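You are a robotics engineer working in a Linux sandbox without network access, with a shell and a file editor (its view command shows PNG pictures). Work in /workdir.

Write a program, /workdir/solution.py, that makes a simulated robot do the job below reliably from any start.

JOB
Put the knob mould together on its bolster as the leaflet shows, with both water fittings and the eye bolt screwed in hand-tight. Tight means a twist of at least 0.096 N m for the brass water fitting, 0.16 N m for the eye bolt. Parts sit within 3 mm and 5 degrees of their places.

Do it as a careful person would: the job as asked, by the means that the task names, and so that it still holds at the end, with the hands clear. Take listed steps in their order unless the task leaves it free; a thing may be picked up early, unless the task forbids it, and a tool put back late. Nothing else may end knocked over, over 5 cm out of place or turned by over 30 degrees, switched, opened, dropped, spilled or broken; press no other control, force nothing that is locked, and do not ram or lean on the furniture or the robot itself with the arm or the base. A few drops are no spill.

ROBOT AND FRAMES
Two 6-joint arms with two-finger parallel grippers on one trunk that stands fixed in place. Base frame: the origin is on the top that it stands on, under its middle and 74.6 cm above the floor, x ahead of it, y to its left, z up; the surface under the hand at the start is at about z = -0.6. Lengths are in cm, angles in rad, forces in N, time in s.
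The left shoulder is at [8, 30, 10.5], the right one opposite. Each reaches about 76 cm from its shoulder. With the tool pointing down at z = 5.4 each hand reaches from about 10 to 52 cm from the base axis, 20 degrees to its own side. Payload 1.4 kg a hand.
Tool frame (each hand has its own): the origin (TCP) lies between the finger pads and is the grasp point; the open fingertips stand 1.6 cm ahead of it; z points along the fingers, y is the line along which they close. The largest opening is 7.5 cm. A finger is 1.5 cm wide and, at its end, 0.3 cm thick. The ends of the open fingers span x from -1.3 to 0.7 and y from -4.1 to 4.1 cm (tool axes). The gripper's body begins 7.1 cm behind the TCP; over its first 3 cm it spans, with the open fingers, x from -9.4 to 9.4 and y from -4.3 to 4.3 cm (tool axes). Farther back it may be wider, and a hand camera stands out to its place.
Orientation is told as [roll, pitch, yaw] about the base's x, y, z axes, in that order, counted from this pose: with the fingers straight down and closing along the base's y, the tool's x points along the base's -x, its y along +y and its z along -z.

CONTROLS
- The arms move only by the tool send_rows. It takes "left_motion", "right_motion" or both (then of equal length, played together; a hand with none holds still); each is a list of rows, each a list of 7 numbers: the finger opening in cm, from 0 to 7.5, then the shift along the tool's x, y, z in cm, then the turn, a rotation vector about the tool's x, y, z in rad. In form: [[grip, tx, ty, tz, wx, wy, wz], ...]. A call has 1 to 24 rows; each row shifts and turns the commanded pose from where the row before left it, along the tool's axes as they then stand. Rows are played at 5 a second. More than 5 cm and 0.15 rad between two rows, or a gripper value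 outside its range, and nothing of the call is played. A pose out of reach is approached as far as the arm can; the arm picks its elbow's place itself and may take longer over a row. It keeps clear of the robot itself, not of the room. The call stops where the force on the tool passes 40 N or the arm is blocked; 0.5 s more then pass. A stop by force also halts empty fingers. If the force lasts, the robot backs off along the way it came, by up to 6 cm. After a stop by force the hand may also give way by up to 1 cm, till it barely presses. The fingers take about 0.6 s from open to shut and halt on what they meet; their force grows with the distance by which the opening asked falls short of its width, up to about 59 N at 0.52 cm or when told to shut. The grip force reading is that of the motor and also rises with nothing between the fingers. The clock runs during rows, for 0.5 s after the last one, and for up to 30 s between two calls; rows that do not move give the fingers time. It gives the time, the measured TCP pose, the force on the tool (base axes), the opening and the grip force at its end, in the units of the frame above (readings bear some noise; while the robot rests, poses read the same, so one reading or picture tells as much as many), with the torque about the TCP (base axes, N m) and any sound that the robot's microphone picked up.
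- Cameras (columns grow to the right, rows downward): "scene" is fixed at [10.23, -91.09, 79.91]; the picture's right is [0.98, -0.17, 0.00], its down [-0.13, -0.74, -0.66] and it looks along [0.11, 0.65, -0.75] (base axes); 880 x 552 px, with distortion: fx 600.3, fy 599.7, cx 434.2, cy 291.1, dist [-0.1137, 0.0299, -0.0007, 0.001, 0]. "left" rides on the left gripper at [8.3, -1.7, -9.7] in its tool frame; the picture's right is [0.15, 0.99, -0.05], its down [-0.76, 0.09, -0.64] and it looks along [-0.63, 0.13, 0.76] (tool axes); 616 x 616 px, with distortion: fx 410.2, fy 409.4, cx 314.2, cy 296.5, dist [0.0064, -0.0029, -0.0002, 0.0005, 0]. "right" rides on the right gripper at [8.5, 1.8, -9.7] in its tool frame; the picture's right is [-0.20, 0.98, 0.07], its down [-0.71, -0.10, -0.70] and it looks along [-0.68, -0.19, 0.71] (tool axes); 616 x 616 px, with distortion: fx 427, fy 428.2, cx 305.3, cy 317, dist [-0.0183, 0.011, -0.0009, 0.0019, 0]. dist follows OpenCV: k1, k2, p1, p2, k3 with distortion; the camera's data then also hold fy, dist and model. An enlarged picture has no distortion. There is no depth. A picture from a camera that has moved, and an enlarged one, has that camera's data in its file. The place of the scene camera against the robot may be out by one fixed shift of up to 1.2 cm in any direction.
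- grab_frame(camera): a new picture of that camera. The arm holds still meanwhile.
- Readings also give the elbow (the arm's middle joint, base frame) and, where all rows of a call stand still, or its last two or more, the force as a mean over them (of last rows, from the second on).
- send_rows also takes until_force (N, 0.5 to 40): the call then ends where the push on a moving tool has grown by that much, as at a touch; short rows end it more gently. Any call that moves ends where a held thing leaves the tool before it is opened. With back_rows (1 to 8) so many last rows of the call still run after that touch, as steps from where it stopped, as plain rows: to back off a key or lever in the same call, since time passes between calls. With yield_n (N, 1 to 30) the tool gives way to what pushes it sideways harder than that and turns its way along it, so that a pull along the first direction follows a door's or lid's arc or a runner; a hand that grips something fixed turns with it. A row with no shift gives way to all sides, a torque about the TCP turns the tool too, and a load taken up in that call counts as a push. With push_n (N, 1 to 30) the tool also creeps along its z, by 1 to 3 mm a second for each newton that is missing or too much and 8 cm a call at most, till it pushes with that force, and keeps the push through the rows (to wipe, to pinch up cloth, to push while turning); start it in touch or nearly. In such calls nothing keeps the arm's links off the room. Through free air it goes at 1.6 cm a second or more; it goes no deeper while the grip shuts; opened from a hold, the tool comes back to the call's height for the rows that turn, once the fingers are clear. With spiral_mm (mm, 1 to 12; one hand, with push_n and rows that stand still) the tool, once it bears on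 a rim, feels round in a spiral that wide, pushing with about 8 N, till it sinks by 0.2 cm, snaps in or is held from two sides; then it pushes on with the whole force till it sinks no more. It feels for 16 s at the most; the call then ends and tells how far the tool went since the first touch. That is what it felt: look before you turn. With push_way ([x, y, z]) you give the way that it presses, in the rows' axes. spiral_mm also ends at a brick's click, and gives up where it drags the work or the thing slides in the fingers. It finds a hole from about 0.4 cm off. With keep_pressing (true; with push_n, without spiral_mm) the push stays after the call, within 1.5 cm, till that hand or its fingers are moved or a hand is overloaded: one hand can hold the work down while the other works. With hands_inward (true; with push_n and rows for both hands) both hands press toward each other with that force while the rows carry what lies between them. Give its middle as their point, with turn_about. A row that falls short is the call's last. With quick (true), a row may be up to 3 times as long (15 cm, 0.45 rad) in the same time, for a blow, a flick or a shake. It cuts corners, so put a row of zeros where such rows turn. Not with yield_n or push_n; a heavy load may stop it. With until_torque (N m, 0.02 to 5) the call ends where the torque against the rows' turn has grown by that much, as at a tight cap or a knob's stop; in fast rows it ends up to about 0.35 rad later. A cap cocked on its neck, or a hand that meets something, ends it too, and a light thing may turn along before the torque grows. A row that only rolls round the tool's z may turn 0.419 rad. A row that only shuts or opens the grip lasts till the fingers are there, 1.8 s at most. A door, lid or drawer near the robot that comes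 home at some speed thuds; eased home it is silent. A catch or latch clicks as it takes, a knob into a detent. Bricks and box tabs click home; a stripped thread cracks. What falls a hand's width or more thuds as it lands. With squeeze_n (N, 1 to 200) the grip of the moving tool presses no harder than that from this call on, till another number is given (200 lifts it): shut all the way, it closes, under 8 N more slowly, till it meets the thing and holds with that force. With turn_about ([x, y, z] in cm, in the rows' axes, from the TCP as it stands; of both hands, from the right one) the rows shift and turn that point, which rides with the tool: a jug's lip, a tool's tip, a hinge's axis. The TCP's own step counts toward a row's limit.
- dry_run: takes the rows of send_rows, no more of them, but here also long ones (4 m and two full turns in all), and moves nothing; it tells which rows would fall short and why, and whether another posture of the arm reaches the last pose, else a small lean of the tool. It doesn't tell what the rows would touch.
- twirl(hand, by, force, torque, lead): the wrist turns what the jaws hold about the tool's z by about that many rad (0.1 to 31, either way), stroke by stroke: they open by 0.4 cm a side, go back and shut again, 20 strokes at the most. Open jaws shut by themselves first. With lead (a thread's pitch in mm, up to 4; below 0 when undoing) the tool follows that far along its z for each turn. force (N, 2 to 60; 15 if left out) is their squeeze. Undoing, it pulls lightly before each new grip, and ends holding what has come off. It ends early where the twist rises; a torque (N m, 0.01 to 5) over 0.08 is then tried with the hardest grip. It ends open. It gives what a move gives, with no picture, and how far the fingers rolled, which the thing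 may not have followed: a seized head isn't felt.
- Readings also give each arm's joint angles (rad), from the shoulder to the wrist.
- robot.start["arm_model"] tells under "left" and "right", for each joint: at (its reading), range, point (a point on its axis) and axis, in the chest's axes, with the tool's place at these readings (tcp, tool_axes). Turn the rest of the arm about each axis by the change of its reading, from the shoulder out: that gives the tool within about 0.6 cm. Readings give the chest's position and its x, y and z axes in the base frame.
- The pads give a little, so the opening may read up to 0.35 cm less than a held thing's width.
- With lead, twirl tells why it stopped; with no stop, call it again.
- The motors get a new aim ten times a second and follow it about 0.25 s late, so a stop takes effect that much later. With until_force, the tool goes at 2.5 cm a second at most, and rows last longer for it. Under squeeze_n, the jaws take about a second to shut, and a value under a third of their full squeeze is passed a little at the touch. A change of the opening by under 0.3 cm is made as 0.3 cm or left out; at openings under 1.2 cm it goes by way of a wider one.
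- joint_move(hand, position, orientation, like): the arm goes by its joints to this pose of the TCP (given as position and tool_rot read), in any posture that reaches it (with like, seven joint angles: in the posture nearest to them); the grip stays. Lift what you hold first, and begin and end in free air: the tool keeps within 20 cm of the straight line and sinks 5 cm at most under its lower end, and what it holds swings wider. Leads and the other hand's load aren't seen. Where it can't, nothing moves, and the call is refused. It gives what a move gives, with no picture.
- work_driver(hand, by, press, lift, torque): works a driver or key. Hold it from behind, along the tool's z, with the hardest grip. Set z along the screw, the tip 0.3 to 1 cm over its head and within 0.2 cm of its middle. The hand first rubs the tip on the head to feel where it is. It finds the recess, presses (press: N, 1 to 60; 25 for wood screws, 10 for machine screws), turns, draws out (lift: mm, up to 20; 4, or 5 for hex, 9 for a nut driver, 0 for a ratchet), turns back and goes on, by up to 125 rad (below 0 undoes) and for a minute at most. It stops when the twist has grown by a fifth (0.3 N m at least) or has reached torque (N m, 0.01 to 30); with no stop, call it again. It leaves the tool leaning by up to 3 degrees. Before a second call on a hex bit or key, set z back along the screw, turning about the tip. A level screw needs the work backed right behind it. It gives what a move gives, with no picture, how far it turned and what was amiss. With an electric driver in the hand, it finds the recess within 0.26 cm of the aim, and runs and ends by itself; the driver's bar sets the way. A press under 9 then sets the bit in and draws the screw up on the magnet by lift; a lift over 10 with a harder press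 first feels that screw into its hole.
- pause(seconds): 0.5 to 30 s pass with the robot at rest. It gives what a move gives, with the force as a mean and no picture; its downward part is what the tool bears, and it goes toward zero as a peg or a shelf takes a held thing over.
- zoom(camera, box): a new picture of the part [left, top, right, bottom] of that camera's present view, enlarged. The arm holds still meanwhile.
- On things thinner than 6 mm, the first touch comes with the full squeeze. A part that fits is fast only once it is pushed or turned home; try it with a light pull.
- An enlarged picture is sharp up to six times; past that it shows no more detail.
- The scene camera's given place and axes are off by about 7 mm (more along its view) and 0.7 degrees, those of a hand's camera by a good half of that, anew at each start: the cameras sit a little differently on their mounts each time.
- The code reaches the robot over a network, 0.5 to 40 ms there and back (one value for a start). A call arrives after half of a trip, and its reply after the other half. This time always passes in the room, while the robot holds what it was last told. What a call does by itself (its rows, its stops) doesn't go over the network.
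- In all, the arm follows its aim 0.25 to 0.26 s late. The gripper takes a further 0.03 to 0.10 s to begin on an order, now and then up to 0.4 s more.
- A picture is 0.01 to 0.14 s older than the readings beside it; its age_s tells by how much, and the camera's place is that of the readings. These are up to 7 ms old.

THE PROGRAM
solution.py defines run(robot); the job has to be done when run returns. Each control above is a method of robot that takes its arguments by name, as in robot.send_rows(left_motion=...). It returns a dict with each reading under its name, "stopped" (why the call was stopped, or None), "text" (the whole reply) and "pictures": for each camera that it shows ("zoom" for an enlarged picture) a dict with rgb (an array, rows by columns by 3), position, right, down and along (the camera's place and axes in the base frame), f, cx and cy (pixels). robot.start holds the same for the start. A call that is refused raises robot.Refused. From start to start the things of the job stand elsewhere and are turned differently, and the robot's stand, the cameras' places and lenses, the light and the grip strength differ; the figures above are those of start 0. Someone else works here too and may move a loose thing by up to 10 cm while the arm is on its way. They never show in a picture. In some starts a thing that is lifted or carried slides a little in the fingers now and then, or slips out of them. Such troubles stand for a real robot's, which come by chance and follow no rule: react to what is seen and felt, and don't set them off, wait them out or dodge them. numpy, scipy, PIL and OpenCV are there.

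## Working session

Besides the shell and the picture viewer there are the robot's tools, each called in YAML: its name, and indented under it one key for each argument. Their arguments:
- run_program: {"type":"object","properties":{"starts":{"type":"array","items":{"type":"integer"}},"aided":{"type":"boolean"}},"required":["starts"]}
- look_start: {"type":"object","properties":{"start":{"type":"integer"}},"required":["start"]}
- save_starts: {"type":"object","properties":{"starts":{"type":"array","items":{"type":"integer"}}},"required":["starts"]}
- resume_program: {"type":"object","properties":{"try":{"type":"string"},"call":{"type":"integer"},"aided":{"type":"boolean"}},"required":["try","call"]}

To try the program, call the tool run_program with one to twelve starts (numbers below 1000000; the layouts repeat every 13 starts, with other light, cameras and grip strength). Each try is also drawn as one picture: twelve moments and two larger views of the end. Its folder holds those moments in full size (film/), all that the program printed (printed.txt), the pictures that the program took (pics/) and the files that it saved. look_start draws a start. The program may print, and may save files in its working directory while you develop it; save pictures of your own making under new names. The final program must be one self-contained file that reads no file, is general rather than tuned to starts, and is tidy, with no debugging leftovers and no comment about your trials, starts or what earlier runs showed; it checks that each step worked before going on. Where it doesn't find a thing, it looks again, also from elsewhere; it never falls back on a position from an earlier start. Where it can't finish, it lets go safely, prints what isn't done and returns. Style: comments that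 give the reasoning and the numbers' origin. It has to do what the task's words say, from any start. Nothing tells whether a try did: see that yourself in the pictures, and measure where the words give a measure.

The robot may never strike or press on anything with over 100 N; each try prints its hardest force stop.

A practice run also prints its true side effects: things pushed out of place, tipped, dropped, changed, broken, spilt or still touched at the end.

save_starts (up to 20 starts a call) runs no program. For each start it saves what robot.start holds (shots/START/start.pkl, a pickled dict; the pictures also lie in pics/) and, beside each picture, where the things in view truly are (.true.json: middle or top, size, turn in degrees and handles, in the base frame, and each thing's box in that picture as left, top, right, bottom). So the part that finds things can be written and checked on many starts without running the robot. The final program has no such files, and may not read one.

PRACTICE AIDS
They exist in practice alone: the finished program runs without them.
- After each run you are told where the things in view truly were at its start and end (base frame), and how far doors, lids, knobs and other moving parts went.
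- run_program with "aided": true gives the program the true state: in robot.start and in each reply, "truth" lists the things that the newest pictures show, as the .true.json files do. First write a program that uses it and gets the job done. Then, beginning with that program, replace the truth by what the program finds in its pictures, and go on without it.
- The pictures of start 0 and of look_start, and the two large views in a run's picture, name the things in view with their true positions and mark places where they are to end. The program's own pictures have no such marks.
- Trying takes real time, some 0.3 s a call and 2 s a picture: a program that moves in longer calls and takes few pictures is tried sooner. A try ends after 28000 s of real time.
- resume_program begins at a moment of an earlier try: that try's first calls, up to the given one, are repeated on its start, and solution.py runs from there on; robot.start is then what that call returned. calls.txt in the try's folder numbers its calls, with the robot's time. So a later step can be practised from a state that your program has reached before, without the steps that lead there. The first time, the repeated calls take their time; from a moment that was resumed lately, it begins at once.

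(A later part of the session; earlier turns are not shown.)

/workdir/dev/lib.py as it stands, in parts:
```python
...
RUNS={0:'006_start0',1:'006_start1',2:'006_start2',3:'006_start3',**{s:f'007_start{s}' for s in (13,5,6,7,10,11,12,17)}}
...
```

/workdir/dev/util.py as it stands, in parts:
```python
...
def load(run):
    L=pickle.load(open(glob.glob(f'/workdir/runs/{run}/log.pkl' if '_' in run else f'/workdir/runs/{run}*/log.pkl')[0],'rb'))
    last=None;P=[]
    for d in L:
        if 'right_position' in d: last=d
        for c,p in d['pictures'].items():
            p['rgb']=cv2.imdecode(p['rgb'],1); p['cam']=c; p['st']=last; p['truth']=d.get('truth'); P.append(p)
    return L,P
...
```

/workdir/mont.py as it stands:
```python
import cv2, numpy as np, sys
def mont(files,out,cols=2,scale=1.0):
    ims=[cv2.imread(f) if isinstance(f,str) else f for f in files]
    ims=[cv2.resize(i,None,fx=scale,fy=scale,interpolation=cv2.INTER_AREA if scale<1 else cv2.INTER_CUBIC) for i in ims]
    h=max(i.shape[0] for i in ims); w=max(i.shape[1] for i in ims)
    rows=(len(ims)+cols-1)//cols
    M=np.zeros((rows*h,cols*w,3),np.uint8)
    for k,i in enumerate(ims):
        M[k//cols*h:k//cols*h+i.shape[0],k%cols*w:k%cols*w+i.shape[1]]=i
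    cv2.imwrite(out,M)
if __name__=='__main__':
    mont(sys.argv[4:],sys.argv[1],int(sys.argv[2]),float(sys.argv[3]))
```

```bash
cd /workdir && cat src/30_view.py src/40_kin.py
```

```text
# ---------------------------------------------------------------------------------- pictures

class View:
    """A picture with its lens, and the pose (eye) from which it was taken."""

    def __init__(self, picture, eye, hand=()):
        # The slight blur takes the edge off the cameras' grain.
        self.image = cv2.GaussianBlur(picture["rgb"].astype(np.float32), (0, 0), 0.6)
        self.size = np.array(self.image.shape[1::-1])
        self.focal = np.array([picture["f"], picture.get("fy", picture["f"])])
        self.centre = np.array([picture["cx"], picture["cy"]])
        self.dist = np.array(picture.get("dist", np.zeros(5)), float)
        self.eye = eye
        self.hand = list(hand)      # (shape, pose in the camera's frame) of what rides along

    def project(self, points):
        local = carry(inv(self.eye), points)
        depth = np.maximum(local[..., 2], 0.1)
        x, y = local[..., 0] / depth, local[..., 1] / depth
        k1, k2, p1, p2, k3 = self.dist
        r = np.minimum(x * x + y * y, 2.0)
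        bent = [x * k + 2 * p1 * x * y + p2 * (r + 2 * x * x), y * k + p1 * (r + 2 * y * y) + 2 * p2 * x * y]
        return np.stack(bent, -1) * self.focal + self.centre

    def inside(self, pixels):
        return ((pixels > 3) & (pixels < self.size - 4)).all(-1)

    def pixels_per_cm(self, point):
        return self.focal[0] / max(carry(inv(self.eye), point)[2], 3.0)

    def shows(self, points, others=()):
        """Which points lie in the picture, hidden neither by the hand nor by the other things."""
        clear = self.inside(self.project(points))
        for shape, frame in [(s, self.eye @ f) for s, f in self.hand] + list(others):
            back = inv(frame)
            clear[clear] = ~shape.hides(carry(back, points[clear]), carry(back, self.eye[:3, 3]), margin=0.08)
        return clear

    def edges_of(self, shape, frame, others=()):
        edges = shape.seen_from(carry(inv(frame), self.eye[:3, 3]))
        return edges[self.shows(carry(frame, edges[:, :3]), others)]

    def across(self, edges, frame):
        """Where these edge points fall in the picture, and the direction across each edge."""
        pixels = self.project(carry(frame, edges[:, :3]))
        along = unit(self.project(carry(frame, edges[:, :3] + 0.01 * edges[:, 3:])) - pixels)
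        return pixels, along[:, ::-1] * (1, -1)

    def nearest_edges(self, pixels, normals, reach):
        """How far along each normal the picture has an edge, and how clear it is (0 to 1)."""
        span = np.ceil(reach) + 1.5
        steps = np.arange(-span, span + 0.01, 0.5)
        profile = 0
        for aside in (-1.5, 0.0, 1.5):
            line = pixels + aside * normals[:, ::-1] * (1, -1)
            spots = (line[:, None] + steps[None, :, None] * normals[:, None]).astype(np.float32)
            profile = profile + cv2.remap(self.image, spots[..., 0], spots[..., 1], cv2.INTER_CUBIC,
                                          borderMode=cv2.BORDER_REPLICATE) / 3
        slope = np.sqrt(((profile[:, 2:] - profile[:, :-2]) ** 2).mean(-1))
        a, b, c = slope[:, :-2], slope[:, 1:-1], slope[:, 2:]
        steps = steps[2:-2]
        # Grain makes slopes of up to 2 grey levels a pixel; one of 10 is a plain edge.
        merit = np.where((b >= a) & (b > c) & (b > 2.0), np.sqrt(b) * np.exp(-(steps / reach) ** 2), 0)
        pick = np.arange(len(merit)), merit.argmax(1)
        a, b, c, found = a[pick], b[pick], c[pick], merit[pick] > 0
        offset = steps[pick[1]] + 0.25 * (a - c) / np.minimum(a - 2 * b + c, -1e-6)
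        return np.where(found, offset, 0), np.where(found, np.clip((b - 1.5) / 8.5, 0, 1), 0)


def fit(views, shape, guess, spread, reach, others=()):
    """Lays a shape's edges on those in the pictures.

    spread: how far the guess may be off, as six numbers in the shape's own axes.
    reach: how far (cm) from the guess the edges are sought at first; it then shrinks to a pixel.
    Gives the pose, the share of the visible edge points that found an edge, and their number.
    """
    frame, stiffness = guess, 1 / np.maximum(spread, 1e-5) ** 2
    finest = 1.3 / max(view.pixels_per_cm(guess[:3, 3]) for view in views)
    rounds = max(0, int(np.ceil(np.log(reach / finest) / np.log(1.5))))
    seen_at, share, count = None, 0.0, 0
    for span in [reach] + [reach / 1.5 ** n for n in range(rounds)] + [finest] * 3:
        if seen_at is None or norm(gap(seen_at, frame) * (1, 1, 1, 4, 4, 4)) > 0.1:
            seen_at, seen = frame, [view.edges_of(shape, frame, others) for view in views]
        count = sum(len(edges) for edges in seen)
        if count < 12:
            return frame, 0.0, count
        slopes, offsets, clarity, widths = [], [], [], []
        for view, edges in zip(views, seen):
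            if len(edges):
                pixels, normals = view.across(edges, frame)
                width = max(1.3, span * view.pixels_per_cm(frame[:3, 3]))
                offset, clear = view.nearest_edges(pixels, normals, width)
                moved = np.array([carry(frame @ step, edges[:, :3]) for step in TINY_STEPS])
                slopes.append(((view.project(moved) - pixels) * normals).sum(-1).T / TINY)
                offsets.append(offset)
                clarity.append(clear)
                widths.append(np.full(len(edges), width))
        slopes, offsets, clarity, widths = (np.concatenate(a) for a in (slopes, offsets, clarity, widths))
        strayed, step = to_six(inv(guess) @ frame), np.zeros(6)
        for _ in range(5):          # reweighted least squares, so that foreign edges drop out
            agree = clarity / (1 + ((offsets - slopes @ step) / (0.45 * widths)) ** 2) ** 2
            weighted = slopes.T * agree / widths ** 2
            step = np.linalg.solve(weighted @ slopes + np.diag(stiffness), weighted @ offsets - stiffness * strayed)
        frame, share = frame @ from_six(step), agree.mean()
    return frame, share, count


TINY = 1e-4
TINY_STEPS = [from_six(step) for step in TINY * np.eye(6)]


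def top_view(view, z, middle, half, cell):
    """The picture redrawn as a map of the level plane at height z, and where that map is valid."""
    ticks = np.arange(-half, half + cell / 2, cell)
    x, y = np.meshgrid(middle[0] + ticks, middle[1] + ticks)
    points = np.stack([x, y, np.full_like(x, z)], -1)
    pixels = view.project(points).astype(np.float32)
    valid = view.shows(points[::2, ::2].reshape(-1, 3)).reshape(points[::2, ::2].shape[:2])
    valid = cv2.erode(cv2.resize(valid.astype(np.uint8), x.shape), np.ones((3, 3))) > 0
    smooth = cv2.GaussianBlur(view.image, (0, 0), 1.2)
    return cv2.remap(smooth, pixels[..., 0], pixels[..., 1], cv2.INTER_LINEAR), valid, points


def outline_matches(view, shape, z, yaws, count):
    """The best few level poses at height z for a flat-topped shape, by its top edges' directions."""
    cell = 0.25
    middle = view.eye[:2, 3] + 14 * unit(view.eye[:2, 2])
    image, valid, points = top_view(view, z, middle, 24, cell)
    gx, gy = cv2.Sobel(image, -1, 1, 0), cv2.Sobel(image, -1, 0, 1)
    # Doubled angles, as an edge may be dark on either side; every plain edge counts the same.
    field = np.array([(gx * gx - gy * gy).mean(-1), (2 * gx * gy).mean(-1)])
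    field *= valid / (np.hypot(*field) + 30.0 ** 2)
    field = [cv2.GaussianBlur(layer, (0, 0), 1.0) for layer in field]
    edges = shape.edges[(np.abs(shape.edges[:, 2]) < 0.01) & (np.abs(shape.edges[:, 5]) < 0.01)]
    half = int(norm(edges[:, :2]).max() / cell) + 2
    scores = []
    for yaw in yaws:
        spots = np.round(carry(at(yaw=yaw), edges[:, :3])[:, :2] / cell).astype(int) + half
        angle = 2 * (np.arctan2(edges[:, 4], edges[:, 3]) + yaw) + PI
        score = 0
        for layer, part in zip(field, (np.cos(angle), np.sin(angle))):
            kernel = np.zeros((2 * half + 1,) * 2, np.float32)
            np.add.at(kernel, (spots[:, 1], spots[:, 0]), part)
            score = score + cv2.filter2D(layer, -1, kernel, borderType=cv2.BORDER_CONSTANT)
        scores.append(score)
    scores, found = np.array(scores), []
    for _ in range(count):
        k, row, column = np.unravel_index(scores.argmax(), scores.shape)
        found.append(at(*points[row, column], yaws[k]))
        scores[max(k - 3, 0):k + 4, max(row - 5, 0):row + 6, max(column - 5, 0):column + 6] = -np.inf
    return found


# -------------------------------------------------------------------------------- kinematics

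JOINTS = [0, 1, 3, 4, 5, 6]         # the third of the seven listed joints is fixed


class Kinematics:
    """The arm as its motors read it, and as it truly stands.

    The two differ by a zero error in each joint, by a sag that grows with each joint's angle, and
    by a small shift of the hand.  These errors are found anew at each start (Job.calibrate).
    """

    def __init__(self, start):
        model = start["arm_model"]["right"]
        chest = np.array([0, 0, start["chest position"][2]])
        self.zero = np.array(model["at"])[JOINTS]
        self.limits = np.array(model["range"])[JOINTS]
        self.points = np.array(model["point"])[JOINTS] + chest
        self.axes = unit(np.array(model["axis"])[JOINTS])
        self.tool = pose(np.array(model["tcp"]) + chest,
                         Rotation.from_matrix(np.array(model["tool_axes"]).T).as_rotvec())
        self.foot = self.points[0, :2]
        self.middle = np.array([0.2, 0.1, 1.8, 1.2, PI / 2, 0.0])   # hand down, at half reach
        self.errors = np.zeros(18)

    def forward(self, joints, true=True):
        return self.chain(joints, true)[0]

    def chain(self, joints, true):
        """The tool's pose, and how it moves with each joint."""
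        if true:
            joints = joints + self.errors[:6] + self.errors[6:12] * (joints - self.middle)
        frame, axes, points = np.eye(4), [], []
        for axis, point, angle in zip(self.axes, self.points, joints - self.zero):
            axes.append(frame[:3, :3] @ axis)
            points.append(carry(frame, point))
            link = pose(turn=axis * angle)
            link[:3, 3] = point - link[:3, :3] @ point
            frame = frame @ link
        frame = frame @ self.tool
        if true:
            frame = frame @ from_six(self.errors[12:])
        return frame, np.c_[np.cross(axes, frame[:3, 3] - np.array(points)), axes].T

    def bearing(self, point):
        return np.arctan2(point[1] - self.foot[1], point[0] - self.foot[0])

    def polar(self, radius, bearing, z):
        return np.r_[self.foot + radius * np.array([np.cos(bearing), np.sin(bearing)]), z]

    def inverse(self, frame, true=True, near=None):
        """The joints for this tool pose, or None beyond the arm's length."""
        if near is None:
            bearing = self.bearing(frame[:3, 3])
            near = np.r_[bearing, self.middle[1:5], wrap(bearing - yaw_of(frame))]
        joints = np.array(near, float)
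        for _ in range(25):
            now, slopes = self.chain(joints, true)
            miss = gap(now, frame)
            if np.abs(miss).max() < 1e-4:
                return joints
            step = np.linalg.lstsq(slopes, miss, rcond=1e-6)[0]
            joints += step * min(1, 0.4 / np.abs(step).max())
        return None

    def slack(self, joints):
        """How far the joints are from the nearest end of a range."""
        if joints is None:
            return -1.0
        return min((joints - self.limits[:, 0]).min(), (self.limits[:, 1] - joints).min())

    def reaches(self, frame, slack=0.03):
        return self.slack(self.inverse(frame)) > slack
```

```bash
cd /workdir && cat dev/util.py dev/lib.py dev/shp.py dev/c1.py
```

```text
import pickle, cv2, numpy as np, sys, json, glob
sys.path.insert(0,'/workdir')
from mont import mont
np.set_printoptions(precision=3,suppress=True,linewidth=170)
def load(run):
    L=pickle.load(open(glob.glob(f'/workdir/runs/{run}/log.pkl' if '_' in run else f'/workdir/runs/{run}*/log.pkl')[0],'rb'))
    last=None;P=[]
    for d in L:
        if 'right_position' in d: last=d
        for c,p in d['pictures'].items():
            p['rgb']=cv2.imdecode(p['rgb'],1); p['cam']=c; p['st']=last; p['truth']=d.get('truth'); P.append(p)
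    return L,P
def loadpic(f):
    p=json.load(open(f[:-4]+'.json')); p={k:(np.array(v) if isinstance(v,list) else v) for k,v in p.items()}
    p['rgb']=cv2.imread(f)[:,:,::-1].copy(); return p
import glob
from util import *
for _f in sorted(glob.glob('/workdir/src/[0-9]*.py')): exec(compile(open(_f).read(),_f,'exec'))
def drawv(v,items,k=1,gain=1,others=()):
    im=cv2.resize(np.clip(v.image[:,:,::-1]*gain,0,255).astype(np.uint8),None,fx=k,fy=k,interpolation=cv2.INTER_CUBIC)
    for sh,T in items:
        for u in v.project(carry(T,v.edges_of(sh,T,others)[:,:3])):
            cv2.circle(im,tuple(np.round(((u+.5)*k-.5)*8).astype(int).tolist()),7,(255,0,255),-1,cv2.LINE_AA,3)
    return im
def campose(p):
    T=np.eye(4);T[:3,:3]=Rotation.from_matrix(np.array([p['right'],p['down'],p['along']]).T).as_matrix();T[:3,3]=p['position'];return T
def toolpose(st,h='right'):
    T=np.eye(4);T[:3,:3]=Rotation.from_euler('xyz',st[h+'_tool_rot']).as_matrix();T=T@DOWN;T[:3,3]=st[h+'_position'];return T
def ba(make,g0,keys,groups,reaches,prior=.1,verbose=True):
    """groups: dict(T, T0, spread, views=[(view,arg)]) ; make(g,arg)->Shape"""
    g=dict(g0)
    for it,reach in enumerate(reaches):
        n0=len(keys);N=n0+6*len(groups);H=np.zeros((N,N));b=np.zeros(N);cache={};tot=[]
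        H[:n0,:n0]=np.eye(n0)/prior**2;b[:n0]=[(g0[k]-g[k])/prior**2 for k in keys]
        for gi,G in enumerate(groups):
            idx=np.r_[:n0,n0+6*gi:n0+6*gi+6];T=G['T'];st=1/np.array(G['spread'])**2
            H[idx[n0:],idx[n0:]]+=st;b[idx[n0:]]-=st*to_six(inv(G['T0'])@T)
            for v,arg in G['views']:
                if arg not in cache:
                    sh=make(g,arg);D=[]
                    for k in keys:
                        for e in(1e-5,-1e-5):
                            E=make({**g,k:g[k]+e},arg).edges
                            if E.shape==sh.edges.shape: break
                        D.append((E[:,:3]-sh.edges[:,:3])/e)
                    cache[arg]=sh,np.array(D),{r.tobytes():i for i,r in enumerate(sh.edges[:,:6].copy())}
                sh,D,ix=cache[arg];E=v.edges_of(sh,T,G.get('others',()))
                if not len(E): continue
                ii=[ix[r.tobytes()] for r in E]
                uv,n=v.across(E,T);d,c=v.nearest_edges(uv,n,reach);w=c/(1+(d/(.45*reach))**2)**2;tot.append(w.mean());w=w/reach**2
                J=np.array([((v.project(carry(T,E[:,:3]+1e-4*e[ii]))-uv)*n).sum(1)/1e-4 for e in D]+[((v.project(carry(T@e,E[:,:3]))-uv)*n).sum(1)/TINY for e in TINY_STEPS]).T
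                H[np.ix_(idx,idx)]+=J.T@(J*w[:,None]);b[idx]+=J.T@(w*d)
        x=np.linalg.solve(H,b)*1.2
        for k,e in zip(keys,x): g[k]=float(g[k]+e)
        for gi,G in enumerate(groups): G['T']=G['T']@from_six(x[n0+6*gi:n0+6*gi+6])
    if verbose: print(np.round(tot,2),{k:round(g[k],3) for k in keys})
    return g
RUNS={0:'006_start0',1:'006_start1',2:'006_start2',3:'006_start3',**{s:f'007_start{s}' for s in (13,5,6,7,10,11,12,17)}}
lay=json.load(open('/workdir/dev/lay.json'))
def rounded(hx,hy,r,z):
    a=(np.arange(12)%3*.5+np.arange(12)//3-1)*PI/2
    return np.repeat(oblong(hx-r,hy-r,z),3,0)+np.c_[r*np.cos(a),r*np.sin(a),0*a]
def slab(hx,hy,h,r,c): return Shape().solid(rounded(hx,hy,r,-h),rounded(hx,hy,r,-c),rounded(hx-c,hy-c,r-c,0),step=.4)
def m_bolster(g=None,a=None):
    sh=slab(9,7,2.4,.4,.1); sh.edges=sh.edges[sh.edges[:,2]>-.11]
    for x in(-2.5,2.5): sh.hole(oblong(1.62,1.62,0,x),oblong(1.52,1.52,-.1,x))
    for x,y,r in((-5.8,0,.81),(5.8,0,.66),(-5,-5.2,.515),(5,-5.2,.515),(0,5.2,.415)): sh.hole(disc(r+.1,0,x,y,24),disc(r,-.1,x,y,24))
    return sh
def m_holder(g,a=None):
    sh=slab(g['hx'],g['hy'],g['h'],g['r'],.05)
    return sh
def m_plate(g,a=None):
    sh=slab(g['hx'],g['hy'],g['h'],g['r'],g['c0'])
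    for x,r in((-5.8,g['r1']),(5.8,g['r2']),(0,g['r3'])): sh.hole(disc(r+g['c'],0,x,0,24),disc(r,-g['c'],x,0,24))
    return sh
def m_round(g,a=None):
    return Shape().solid(oblong(g['w'],g['w'],0),oblong(g['w'],g['w'],g['h1'])).solid(disc(g['r'],g['h1'],sides=12),disc(g['r'],g['h']-g['c'],sides=12),disc(g['r']-g['c'],g['h'],sides=12))
def m_oblong(g,a=None):
    return Shape().solid(oblong(g['w'],g['w'],0),oblong(g['w'],g['w'],g['h1'])).solid(oblong(g['x'],g['y'],g['h1']),oblong(g['x'],g['y'],g['h']-g['c']),oblong(g['x']-g['c'],g['y']-g['c'],g['h']))
def m_ring(g,a=None):
    return Shape().solid(disc(g['r'],0,sides=48),disc(g['r'],g['h'],sides=48)).hole(disc(g['ri']+g['c'],g['h']),disc(g['ri'],g['h']-g['c']))
def m_fitting(g,a=None):
    sh=Shape().solid(disc(g['tr']-g['tc'],0),disc(g['tr'],g['tc']),disc(g['tr'],g['z1'])).solid(disc(g['r'],g['z1'],sides=6),disc(g['r'],g['z2'],sides=6),step=.15).solid(disc(g['nr'],g['z2']),disc(g['nr'],g['h']-g['c']),disc(g['nr']-g['c'],g['h'])).mark(disc(g['br'],g['h']))
    return sh
def m_pillar(g,a=None):
    return Shape().solid(disc(g['r']-g['fc'],0),disc(g['r'],g['fh']),*[disc(g['r'],g['g0']+i*g['gs']) for i in range(3)],disc(g['r'],g['h']-g['th']),disc(g['tr'],g['h']))
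def m_bush(g,a=None):
    return Shape().solid(disc(g['tr']-g['tc'],0),disc(g['tr'],g['tc']),disc(g['tr'],g['z1'])).solid(disc(g['r'],g['z1']),disc(g['r'],g['h']-g['c']),disc(g['r']-g['c'],g['h'])).mark(disc(g['r2'],g['h']))
def torus(sh,R,r,z,n=24):
    ring=lambda a:np.array([[(R+r*np.cos(b))*np.cos(a),r*np.sin(b),z+(R+r*np.cos(b))*np.sin(a)] for b in -np.arange(16)*PI/8])
    for i in range(n):
        A,B=ring(i*2*PI/n),ring((i+1)*2*PI/n); F=unit(np.cross(np.roll(A,-1,0)-A,B-A))
        sh.block([A,B]).lines(A,B,F,np.roll(F,1,0),False)
    return sh
def m_eye(g,a=None):
    return torus(Shape().solid(disc(g['tr']-g['tc'],0),disc(g['tr'],g['tc']),disc(g['tr'],g['z1'])).solid(disc(g['r'],g['z1']),disc(g['r'],g['z2']-g['c']),disc(g['r']-g['c'],g['z2'])),g['R'],g['t'],g['zc'])
def m_fingers(op):
    sh=Shape()
    for s in(-1,1):
        P=lambda *p:np.array([[x,s*(op/2+y),z] for x,y,z in p])
        o=P((-4.67,.21,-3.2),(-2.47,.05,-.8),(-.49,-.015,1.405),(.673,0,1.457),(.673,.28,1.457),(.665,.77,-1.25),(.665,1.58,-3.2))
        for a,b,st in zip(o,o[1:],(.15,.15,.1,.03,.1,.15)): sh.lines(a[None],b[None],(1,0,0),(1,0,0),True,st)
    return sh
def m_hand(op):
    sh=Shape()
    for s in(-1,1):
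        P=lambda *p:np.array([[x,s*(op/2+y),z] for x,y,z in p])
        mid=[(.7,0,-1.25),(.7,.8,-1.25),(-2.9,0,-1.25),(-2.9,.8,-1.25)]
        sh.block(P((.7,0,1.5),(.7,.3,1.5),(-.55,0,1.5),(-.55,.3,1.5),*mid)).block(P(*mid,(.7,0,-5.6),(.7,2.7,-5.6),(-7,0,-5.6),(-7,2.7,-5.6)))
    return sh.block([oblong(5.2,6.5,z,-4.2) for z in(-5.5,-9)])
def scaled(sh,s):
    o=Shape();o.edges=sh.edges.copy();o.edges[:,:3]*=s;o.blocks=[b*[1,1,1,s] for b in sh.blocks];o.corners=[c*s for c in sh.corners];return o
from lib import *
exec(open('shp.py').read())
import time
_,TF=pickle.load(open('f2.pkl','rb')); BOL=m_bolster(); HAND=m_hand(7.5); out={}
for st,r in RUNS.items():
    t0=time.time()
    L,P=load(r); K=Kinematics(L[0]); ps=[p for p in P if p['tag']=='cal']
    M=from_six(np.mean([to_six(inv(toolpose(p['st']))@campose(p)) for p in ps],0)); Mc=inv(TF[st])@M
    def Q(p): return K.inverse(campose(p)@inv(M),False,np.array(p['st']['right_joint angles'])[JOINTS])
    def V(p): return View(p,K.forward(Q(p))@Mc,[(HAND,inv(Mc))])
    b=[t for t in lay[str(st%13)] if t['name']=='mould bolster'][0]; strue=(b['size'][0]+b['size'][1])/32
    obs=[];qs=[]
    for p in [p for p in P if p['tag'].startswith('survey')]+ps:
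        v=V(p); res=[fit([v],BOL,T,[1.5,1.5,2,.08,.08,.1],.8) for T in outline_matches(v,BOL,3.,np.arange(-180,180,5)*DEG,4)]
        T,q,n=max(res,key=lambda r:r[1]*r[2])
        good=norm(T[:2,3]-b['centre'][:2])<3 and abs(wrap(yaw_of(T)-b['yaw']*DEG))<.2
        qs.append('%s%d/%d'%('*' if good else '',q*n,n))
        if p['tag']=='cal' and good and q>.35: obs.append((Q(p),inv(v.eye)@T,T))
    print(st,*qs)
    out[st]=dict(M=M,Mc=Mc,obs=obs,s=strue,b=b,start=L[0])
pickle.dump(out,open('c1.pkl','wb'))
```

```bash
cd /workdir && cat dev/base1.py dev/collect.py | head -220; python -c "
import json
l=json.load(open('dev/lay.json'))
for t in l['0']: print(t)
"
```

```text
import time, pickle, os, json
def rz(a): return rot([0,0,a])
def down(p,yaw=0,lean=0): return pose(p,rz(yaw)@rot([0,-lean,0])@R0)
class A:
    def __init__(s,robot):
        s.r=robot; s.K=Kin(robot.start); s.log=[]; s.cmd=tool(robot.start); s.g=7.5; s.rec('start',robot.start)
    def rec(s,tag,r):
        if 'right_position' in r: s.last=r; s.T=tool(r); s.q=np.array(r['right_joint angles'])[s.K.j]
        d={k:v for k,v in r.items() if k!='pictures'}
        d['pictures']={c:{k:(v if k!='rgb' else cv2.imencode('.png',v)[1]) for k,v in p.items()} for c,p in r.get('pictures',{}).items()}
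        for p in d['pictures'].values(): p['tag']=tag
        d['tag']=tag; d['cmd']=s.cmd.copy(); s.log.append(d)
    def save(s): pickle.dump(s.log,open('log.pkl','wb'))
    def ok(s,T):
        az=np.arctan2(T[1,3]+30,T[0,3]-6); yaw=np.arctan2(-T[0,1],T[1,1])
        q=s.K.ik(T,[az,.2,1.6,1.3,1.57,(az-yaw+np.pi)%(2*np.pi)-np.pi])
        return (q>s.K.range[:,0]+.02).all() and (q<s.K.range[:,1]-.02).all() and np.abs(s.K.fk(q)-T).max()<.01,q
    def go(s,T,hold=0,g=None,**k):
        if g is not None: s.g=g
        ok,q1=s.ok(T)
        if not ok: print('unreach',T[:3,3],q1); return False
        q0=s.K.ik(s.cmd,s.q); n=int(max(np.abs(q1-q0).sum()/.14,np.linalg.norm(T[:3,3]-s.cmd[:3,3])/2.5))+1
        Ts=[s.cmd]+[s.K.fk(q0+(q1-q0)*(i+1)/n) for i in range(n)]
        rows=[[s.g,*map(float,untw(inv(a)@b))] for a,b in zip(Ts,Ts[1:])]+[[s.g,0,0,0,0,0,0]]*hold
        for i in range(0,len(rows),24):
            r=s.r.send_rows(right_motion=rows[i:i+24],**k)
            bad=r['stopped'] or 'out of reach' in r['text']
            if bad: break
        s.cmd=T; s.rec('go',r)
        if bad or np.linalg.norm(s.T[:3,3]-T[:3,3])>1.2:
            print('BAD',T[:3,3],s.T[:3,3],[l for l in r['text'].split('\n') if not l.startswith(('left_','right_','chest'))]); s.cmd=s.T; return False
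        return True
    def pic(s,tag,c='right'):
        r=s.r.grab_frame(camera=c); s.rec(tag,r); return r['pictures'][c]
    def zoom(s,tag,box,c='right'):
        r=s.r.zoom(camera=c,box=[int(b) for b in box]); s.rec(tag,r); return r['pictures']['zoom']
import numpy as np, cv2
from scipy.spatial.transform import Rotation as Rot
from scipy.optimize import least_squares
R0=np.diag([-1.,1,-1])
def rot(v): return cv2.Rodrigues(np.asarray(v,float))[0]
def rvec(R): return Rot.from_matrix(R[:3,:3]).as_rotvec()
def pose(p=(0,0,0),R=None):
    T=np.eye(4); T[:3,3]=p
    if R is not None: T[:3,:3]=R
    return T
def inv(T): return pose(-T[:3,:3].T@T[:3,3],T[:3,:3].T)
def app(T,X): return np.asarray(X,float)@T[:3,:3].T+T[:3,3]
def tw(v): return pose(v[:3],rot(v[3:6]))
def untw(T): return np.r_[T[:3,3],rvec(T)]
def tool(st,h='right'): return pose(st[h+'_position'],Rot.from_euler('xyz',st[h+'_tool_rot']).as_matrix()@R0)
def campose(p): return pose(p['position'],Rot.from_matrix(np.array([p['right'],p['down'],p['along']]).T).as_matrix())
def proj(p,X):
    z=np.maximum(X[...,2],.1); x=X[...,0]/z; y=X[...,1]/z
    if 'dist' in p:
        k1,k2,p1,p2,k3=p['dist']; r=np.minimum(x*x+y*y,2); k=1+r*(k1+r*(k2+r*k3))
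        x,y=x*k+2*p1*x*y+p2*(r+2*x*x),y*k+p1*(r+2*y*y)+2*p2*x*y
    return np.stack([p['f']*x+p['cx'],p.get('fy',p['f'])*y+p['cy']],-1)
def line(a,b,step=.25):
    a=np.array(a,float);b=np.array(b,float);L=np.linalg.norm(b-a);n=max(1,int(L/step)); t=(np.arange(n)+.5)/n
    return np.c_[a+t[:,None]*(b-a),np.tile((b-a)/L,(n,1))]
def circle(c,r,n=24):
    a=np.arange(n)*2*np.pi/n
    return np.c_[c[0]+r*np.cos(a),c[1]+r*np.sin(a),a*0+c[2],-np.sin(a),np.cos(a),a*0]
def rect(c,hx,hy,cut=.15,step=.25):
    x,y,z=c
    return np.vstack([line((x-hx+cut,y+s*hy,z),(x+hx-cut,y+s*hy,z),step) for s in(-1,1)]+[line((x+s*hx,y-hy+cut,z),(x+s*hx,y+hy-cut,z),step) for s in(-1,1)])
G0=dict(hx=9,hy=7,c0=.1,px=2.5,py=0,pm=1.61,pc=.08,gx=5.8,r1=.9,r2=.75,gc=.08,fx=5,fy=-5.2,fr=.6,ey=5.2,er=.5,fc=.08)
def bolster(g):
    E=[rect((0,0,0),g['hx']-g['c0'],g['hy']-g['c0'],.4,.4),rect((0,0,-g['c0']),g['hx'],g['hy'],.4,.4)]
    for s in(-1,1): E+=[rect((s*g['px'],g['py'],0),g['pm'],g['pm']),rect((s*g['px'],g['py'],-g['pc']),g['pm']-g['pc'],g['pm']-g['pc'],.1)]
    for x,y,r,c in [(-g['gx'],g['py'],g['r1'],g['gc']),(g['gx'],g['py'],g['r2'],g['gc']),(-g['fx'],g['fy'],g['fr'],g['fc']),(g['fx'],g['fy'],g['fr'],g['fc']),(0,g['ey'],g['er'],g['fc'])]:
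        E+=[circle((x,y,0),r),circle((x,y,-c),r-c)]
    return np.vstack(E)
def match(img,uv,n,reach,thr=3):
    t=np.arange(-np.ceil(reach)-1.5,np.ceil(reach)+1.51,.5); tan=n[:,::-1]*[1,-1]
    prof=0
    for o in(-1.5,0,1.5):
        q=((uv+o*tan)[:,None]+t[None,:,None]*n[:,None]).astype(np.float32)
        prof=prof+cv2.remap(img,q[...,0],q[...,1],cv2.INTER_CUBIC,borderMode=cv2.BORDER_REPLICATE)/3
    g=np.sqrt(((prof[:,2:]-prof[:,:-2])**2).mean(-1)); t=t[2:-2]
    a,b,c=g[:,:-2],g[:,1:-1],g[:,2:]
    sc=np.where((b>=a)&(b>c)&(b>thr),np.sqrt(b)*np.exp(-(t/reach)**2),0)
    k=sc.argmax(1); i=np.arange(len(k)); a,b,c=a[i,k],b[i,k],c[i,k]
    d=t[k]+.25*(a-c)/np.minimum(a-2*b+c,-1e-6)
    return np.where(sc[i,k]>0,d,0),np.where(sc[i,k]>0,np.minimum(b/15,1),0)
def fit(p,E,T,reaches,mask=None):
    img=cv2.GaussianBlur(p['rgb'].astype(np.float32),(0,0),.6); H,W=img.shape[:2]
    for reach in reaches:
        uv=proj(p,app(T,E[:,:3])); d=proj(p,app(T,E[:,:3]+.01*E[:,3:]))-uv; n=d[:,::-1]*[1,-1]/np.linalg.norm(d,axis=1)[:,None]
        ok=(uv>3).all(1)&(uv<[W-4,H-4]).all(1)
        if mask is not None: ok[ok]=~mask[uv[ok,1].astype(int),uv[ok,0].astype(int)]
        X=E[ok,:3];uv=uv[ok];n=n[ok]
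        d,w0=match(img,uv,n,reach); q=uv+d[:,None]*n
        for it in range(4):
            f=lambda v:((proj(p,app(T@tw(v),X))-q)*n).sum(1)
            r=f(np.zeros(6)); J=np.array([(f(e*1e-4)-r)/1e-4 for e in np.eye(6)]).T
            w=w0/(1+(r/(.35*reach))**2)**2
            T=T@tw(-np.linalg.solve(J.T@(J*w[:,None])+np.diag([1,1,1,100,100,100])*reach**2*.1,J.T@(w*r)))
    return T,dict(idx=np.where(ok)[0],q=q,n=n,w=w,r=r)
def draw(p,X,k=2):
    im=cv2.resize(p['rgb'][:,:,::-1],None,fx=k,fy=k,interpolation=cv2.INTER_CUBIC)
    for u in proj(p,X): 
        if abs(u).max()<5000: cv2.circle(im,tuple(np.round(((u+.5)*k-.5)*8).astype(int).tolist()),8,(0,0,255),-1,cv2.LINE_AA,3)
    return im
class Kin:
    def __init__(s,start,h='right'):
        m=start['arm_model'][h]; s.j=[0,1,3,4,5,6]; c=np.array([0,0,start['chest position'][2]])
        s.at=np.array(m['at'])[s.j]; s.range=np.array(m['range'])[s.j]; s.pt=np.array(m['point'])[s.j]+c
        s.ax=np.array(m['axis'])[s.j]; s.ax/=np.linalg.norm(s.ax,axis=1)[:,None]
        s.T0=pose(np.array(m['tcp'])+c,Rot.from_matrix(np.array(m['tool_axes']).T).as_matrix())
    def fk(s,q,jac=False):
        T=np.eye(4); ax=[];pt=[]
        for a,p,d in zip(s.ax,s.pt,q-s.at):
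            ax.append(T[:3,:3]@a); pt.append(app(T,p)); R=rot(a*d); T=T@pose(p-R@p,R)
        T=T@s.T0
        if jac: ax=np.array(ax); return T,np.c_[np.cross(ax,T[:3,3]-np.array(pt)),ax].T
        return T
    def ik(s,T,q):
        q=np.array(q,float)
        for i in range(30):
            C,J=s.fk(q,True); e=np.r_[T[:3,3]-C[:3,3],rvec(T[:3,:3]@C[:3,:3].T)]
            if np.abs(e).max()<1e-5: break
            d=np.linalg.solve(J,e); q+=d*min(1,.4/np.abs(d).max())
        return q
import time, pickle, os, json
def rz(a): return rot([0,0,a])
def down(p,yaw=0,lean=0): return pose(p,rz(yaw)@rot([0,-lean,0])@R0)
class A:
    def __init__(s,robot):
        s.r=robot; s.K=Kin(robot.start); s.log=[]; s.cmd=tool(robot.start); s.g=7.5; s.rec('start',robot.start)
    def rec(s,tag,r):
        if 'right_position' in r: s.last=r; s.T=tool(r); s.q=np.array(r['right_joint angles'])[s.K.j]
        d={k:v for k,v in r.items() if k!='pictures'}
        d['pictures']={c:{k:(v if k!='rgb' else cv2.imencode('.png',v)[1]) for k,v in p.items()} for c,p in r.get('pictures',{}).items()}
        for p in d['pictures'].values(): p['tag']=tag
        d['tag']=tag; d['cmd']=s.cmd.copy(); s.log.append(d)
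    def save(s): pickle.dump(s.log,open('log.pkl','wb'))
    def ok(s,T):
        az=np.arctan2(T[1,3]+30,T[0,3]-6); yaw=np.arctan2(-T[0,1],T[1,1])
        q=s.K.ik(T,[az,.2,1.6,1.3,1.57,(az-yaw+np.pi)%(2*np.pi)-np.pi])
        return (q>s.K.range[:,0]+.02).all() and (q<s.K.range[:,1]-.02).all() and np.abs(s.K.fk(q)-T).max()<.01,q
    def go(s,T,hold=0,g=None,**k):
        if g is not None: s.g=g
        ok,q1=s.ok(T)
        if not ok: print('unreach',T[:3,3],q1); return False
        q0=s.K.ik(s.cmd,s.q); n=int(max(np.abs(q1-q0).sum()/.14,np.linalg.norm(T[:3,3]-s.cmd[:3,3])/2.5))+1
        Ts=[s.cmd]+[s.K.fk(q0+(q1-q0)*(i+1)/n) for i in range(n)]
        rows=[[s.g,*map(float,untw(inv(a)@b))] for a,b in zip(Ts,Ts[1:])]+[[s.g,0,0,0,0,0,0]]*hold
        for i in range(0,len(rows),24):
            r=s.r.send_rows(right_motion=rows[i:i+24],**k)
            bad=r['stopped'] or 'out of reach' in r['text']
            if bad: break
        s.cmd=T; s.rec('go',r)
        if bad or np.linalg.norm(s.T[:3,3]-T[:3,3])>1.2:
            print('BAD',T[:3,3],s.T[:3,3],[l for l in r['text'].split('\n') if not l.startswith(('left_','right_','chest'))]); s.cmd=s.T; return False
        return True
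    def pic(s,tag,c='right'):
        r=s.r.grab_frame(camera=c); s.rec(tag,r); return r['pictures'][c]
    def zoom(s,tag,box,c='right'):
        r=s.r.zoom(camera=c,box=[int(b) for b in box]); s.rec(tag,r); return r['pictures']['zoom']
def run(robot):
    a=A(robot)
    try: main(a,robot)
    finally: a.save()
def main(a,robot):
    lay=json.load(open('/workdir/dev/lay.json'))
    b=[t for t in robot.start['truth'] if t['name']=='mould bolster'][0]
    L=[l for l in lay.values() if any(t['centre']==b['centre'] for t in l)][0]
    def pol(r,az,z): return [6+r*np.cos(az),-30+r*np.sin(az),z]
    def zoomat(tag,X,w,c='right'):
        p=a.pic(tag) if c=='right' else robot.start['pictures']['scene']
        u=proj(p,app(inv(campose(p)),X)); h=w if c=='right' else w*552/880; H,W=p['rgb'].shape[:2]
        u=np.clip(u,[w/2,h/2],[W-w/2,H-h/2])
        a.zoom(tag+'_z',[u[0]-w/2,u[1]-h/2,u[0]+w/2,u[1]+h/2],c)
    az=a.q[0]
    zoomat('hand',a.T[:3,3]+[0,0,4],230,'scene')
    a.go(down(pol(25,az,15),az))
    for az in (-1.1,-.55,0,.55,1.1):
        a.go(down(pol(25,az,15.5),az)); a.pic('survey_r')
    a.go(down(pol(36,.65,12.5),.65)); a.pic('survey_r')
    a.go(down(pol(37,.6,14),.6+1.4)); a.pic('survey_t')
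    for az in (1.,.5,0,-.5,-1.,-1.4):
        a.go(down(pol(27 if az>-.3 else 23,az,16),az+1.4)); a.pic('survey_t')
    a.go(down(pol(27,-1.45,5),-1.9))
    for g in (7.5,4,0):
        a.go(a.cmd,g=g,hold=3); a.pic('finger2'); a.zoom('finger2_z',[120,150,480,510])
    a.go(down(pol(27,-1.45,15),-1.9),g=7.5)
    c=np.array(b['centre'])
    zoomat('leaflet',c+[24,0,13],330,'scene')
    zoomat('scene_bolster',c,200,'scene')
    a.go(down(pol(25,-1.,15),-1))
    B=pose([c[0],c[1],b['foot_top_z'][1]],rz(np.radians(b['yaw']))); y0=np.radians(b['yaw']+90)
    for x,y,z,yaw,lean in [(0,-2,11,0,0),(0,2,5,0,0),(2,0,9,1.4,0),(0,0,5,1.2,.2),(-2,0,9,-1.3,0),(-1,-3,6,-.6,.25),(-5,-5.2,4,0,0),(5,-5.2,4,0,0),(0,-2,4,0,0),(0,-6,11,0,0)]:
        if a.go(down(app(B,[x,y,z]),y0+yaw,lean)):
            a.pic('cal')
            if 0:
                for box in ([0,0,308,308],[308,0,616,308],[0,250,308,558],[308,250,616,558]): a.zoom('mosaic',box)
                for g in (5.5,3,1.5,0):
                    a.go(a.cmd,g=g,hold=3); a.pic('finger')
                    if g in (3,0): a.zoom('finger_z',[180,200,440,460])
                a.go(a.cmd,g=7.5,hold=3)
    order=['thick guide pillar','thin guide pillar','brass water fitting','round knob core','oblong cap core','sprue bush','eye bolt','locating ring','cavity plate']
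    for n in order:
        for t in L:
            if t['name']!=n: continue
            c=np.array(t['centre']); az=np.arctan2(c[1]+30,c[0]-6); z0=b['foot_top_z'][0]
            yaw=az if n!='cavity plate' else np.radians(t['yaw'])
            for lean in (0,.15,.3,.45,.6):
                T=down([c[0],c[1],z0+11],yaw,lean)
                if a.ok(T)[0]: break
            if a.go(T): zoomat(n,c,220 if n!='cavity plate' else 400)
{'name': 'thick guide pillar', 'centre': [24.6, -10.4, 2.8], 'size': [1.6, 1.6, 6.2], 'yaw': -93.0, 'tilt': 0, 'foot_top_z': [-0.3, 5.9]}
{'name': 'thin guide pillar', 'centre': [18.7, -10.0, 2.5], 'size': [1.3, 1.3, 5.5], 'yaw': -93.0, 'tilt': 0, 'foot_top_z': [-0.3, 5.2]}
{'name': 'round knob core', 'centre': [33.1, -11.0, 1.2], 'size': [2.9, 2.9, 3.7], 'yaw': -67.0, 'tilt': 0, 'foot_top_z': [-0.6, 3.1]}
{'name': 'oblong cap core', 'centre': [32.7, -5.7, 1.2], 'size': [2.9, 2.9, 3.7], 'yaw': -13.0, 'tilt': 0, 'foot_top_z': [-0.6, 3.1]}
{'name': 'cavity plate', 'centre': [14.7, -46.6, 0.8], 'size': [14.6, 5.4, 2.7], 'yaw': -108.0, 'tilt': 0, 'foot_top_z': [-0.6, 2.1]}
{'name': 'sprue bush', 'centre': [25.4, -42.3, 1.9], 'size': [2.7, 2.7, 4.2], 'yaw': -93.0, 'tilt': 0, 'foot_top_z': [-0.2, 4.0]}
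{'name': 'locating ring', 'centre': [27.5, -60.2, 0.0], 'size': [5.1, 5.1, 1.3], 'yaw': -118.0, 'tilt': 0, 'foot_top_z': [-0.6, 0.7]}
{'name': 'brass water fitting', 'centre': [24.9, -4.5, 1.7], 'size': [1.9, 1.7, 3.3], 'yaw': -93.0, 'tilt': 0, 'foot_top_z': [0.1, 3.4]}
{'name': 'brass water fitting', 'centre': [19.1, -4.2, 1.7], 'size': [1.9, 1.7, 3.3], 'yaw': -93.0, 'tilt': 0, 'foot_top_z': [0.1, 3.4]}
{'name': 'eye bolt', 'centre': [25.1, -47.8, 3.8], 'size': [3.7, 1.9, 5.1], 'yaw': -93.0, 'tilt': 0, 'foot_top_z': [1.3, 6.4]}
{'name': 'crate', 'centre': [39.3, 27.3, 2.7], 'size': [31.8, 21.1, 6.5], 'yaw': -4.0, 'tilt': 0, 'foot_top_z': [-0.6, 5.9]}
{'name': 'leaflet', 'centre': [52.1, -35.6, 11.8], 'size': [39.4, 18.0, 24.9], 'yaw': -72.0, 'tilt': 0, 'foot_top_z': [-0.6, 24.3]}
{'name': 'mould bolster', 'centre': [25.6, -28.5, 1.1], 'size': [17.5, 13.6, 3.4], 'yaw': -92.0, 'tilt': 0, 'foot_top_z': [-0.6, 2.8]}
{'name': 'crate', 'centre': [69.4, 20.1, 5.8], 'size': [31.2, 20.0, 12.8], 'yaw': -91.0, 'tilt': 0, 'foot_top_z': [-0.6, 12.2]}
```

View /workdir/start0/pics/000_scene.png

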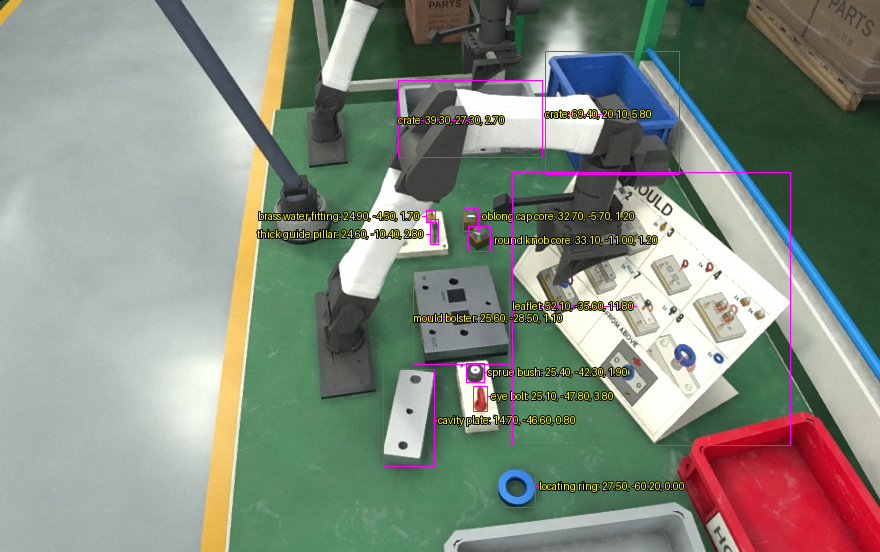

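```bash
cd /workdir/dev && cat ../mont.py && python -c "
from lib import *
ims=[]
for st,r in RUNS.items():
    L,P=load(r)
    for p in P:
        if p['tag']=='leaflet_z': ims.append(p['rgb'][:,:,::-1]); print(st,p['rgb'].shape)
ims=[cv2.resize(i,(660,414),interpolation=cv2.INTER_AREA) for i in ims]
while len(ims)%3: ims.append(ims[0]*0)
cv2.imwrite('../v/leaf.png',np.vstack([np.hstack(ims[i:i+3]) for i in range(0,len(ims),3)]))
"
```

```text
import cv2, numpy as np, sys
def mont(files,out,cols=2,scale=1.0):
    ims=[cv2.imread(f) if isinstance(f,str) else f for f in files]
    ims=[cv2.resize(i,None,fx=scale,fy=scale,interpolation=cv2.INTER_AREA if scale<1 else cv2.INTER_CUBIC) for i in ims]
    h=max(i.shape[0] for i in ims); w=max(i.shape[1] for i in ims)
    rows=(len(ims)+cols-1)//cols
    M=np.zeros((rows*h,cols*w,3),np.uint8)
    for k,i in enumerate(ims):
        M[k//cols*h:k//cols*h+i.shape[0],k%cols*w:k%cols*w+i.shape[1]]=i
    cv2.imwrite(out,M)
if __name__=='__main__':
    mont(sys.argv[4:],sys.argv[1],int(sys.argv[2]),float(sys.argv[3]))
0 (548, 880, 3)
1 (548, 880, 3)
2 (548, 880, 3)
3 (548, 880, 3)
13 (548, 880, 3)
5 (548, 880, 3)
6 (548, 880, 3)
7 (548, 880, 3)
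10 (548, 880, 3)
11 (548, 880, 3)
12 (548, 880, 3)
17 (548, 880, 3)
```

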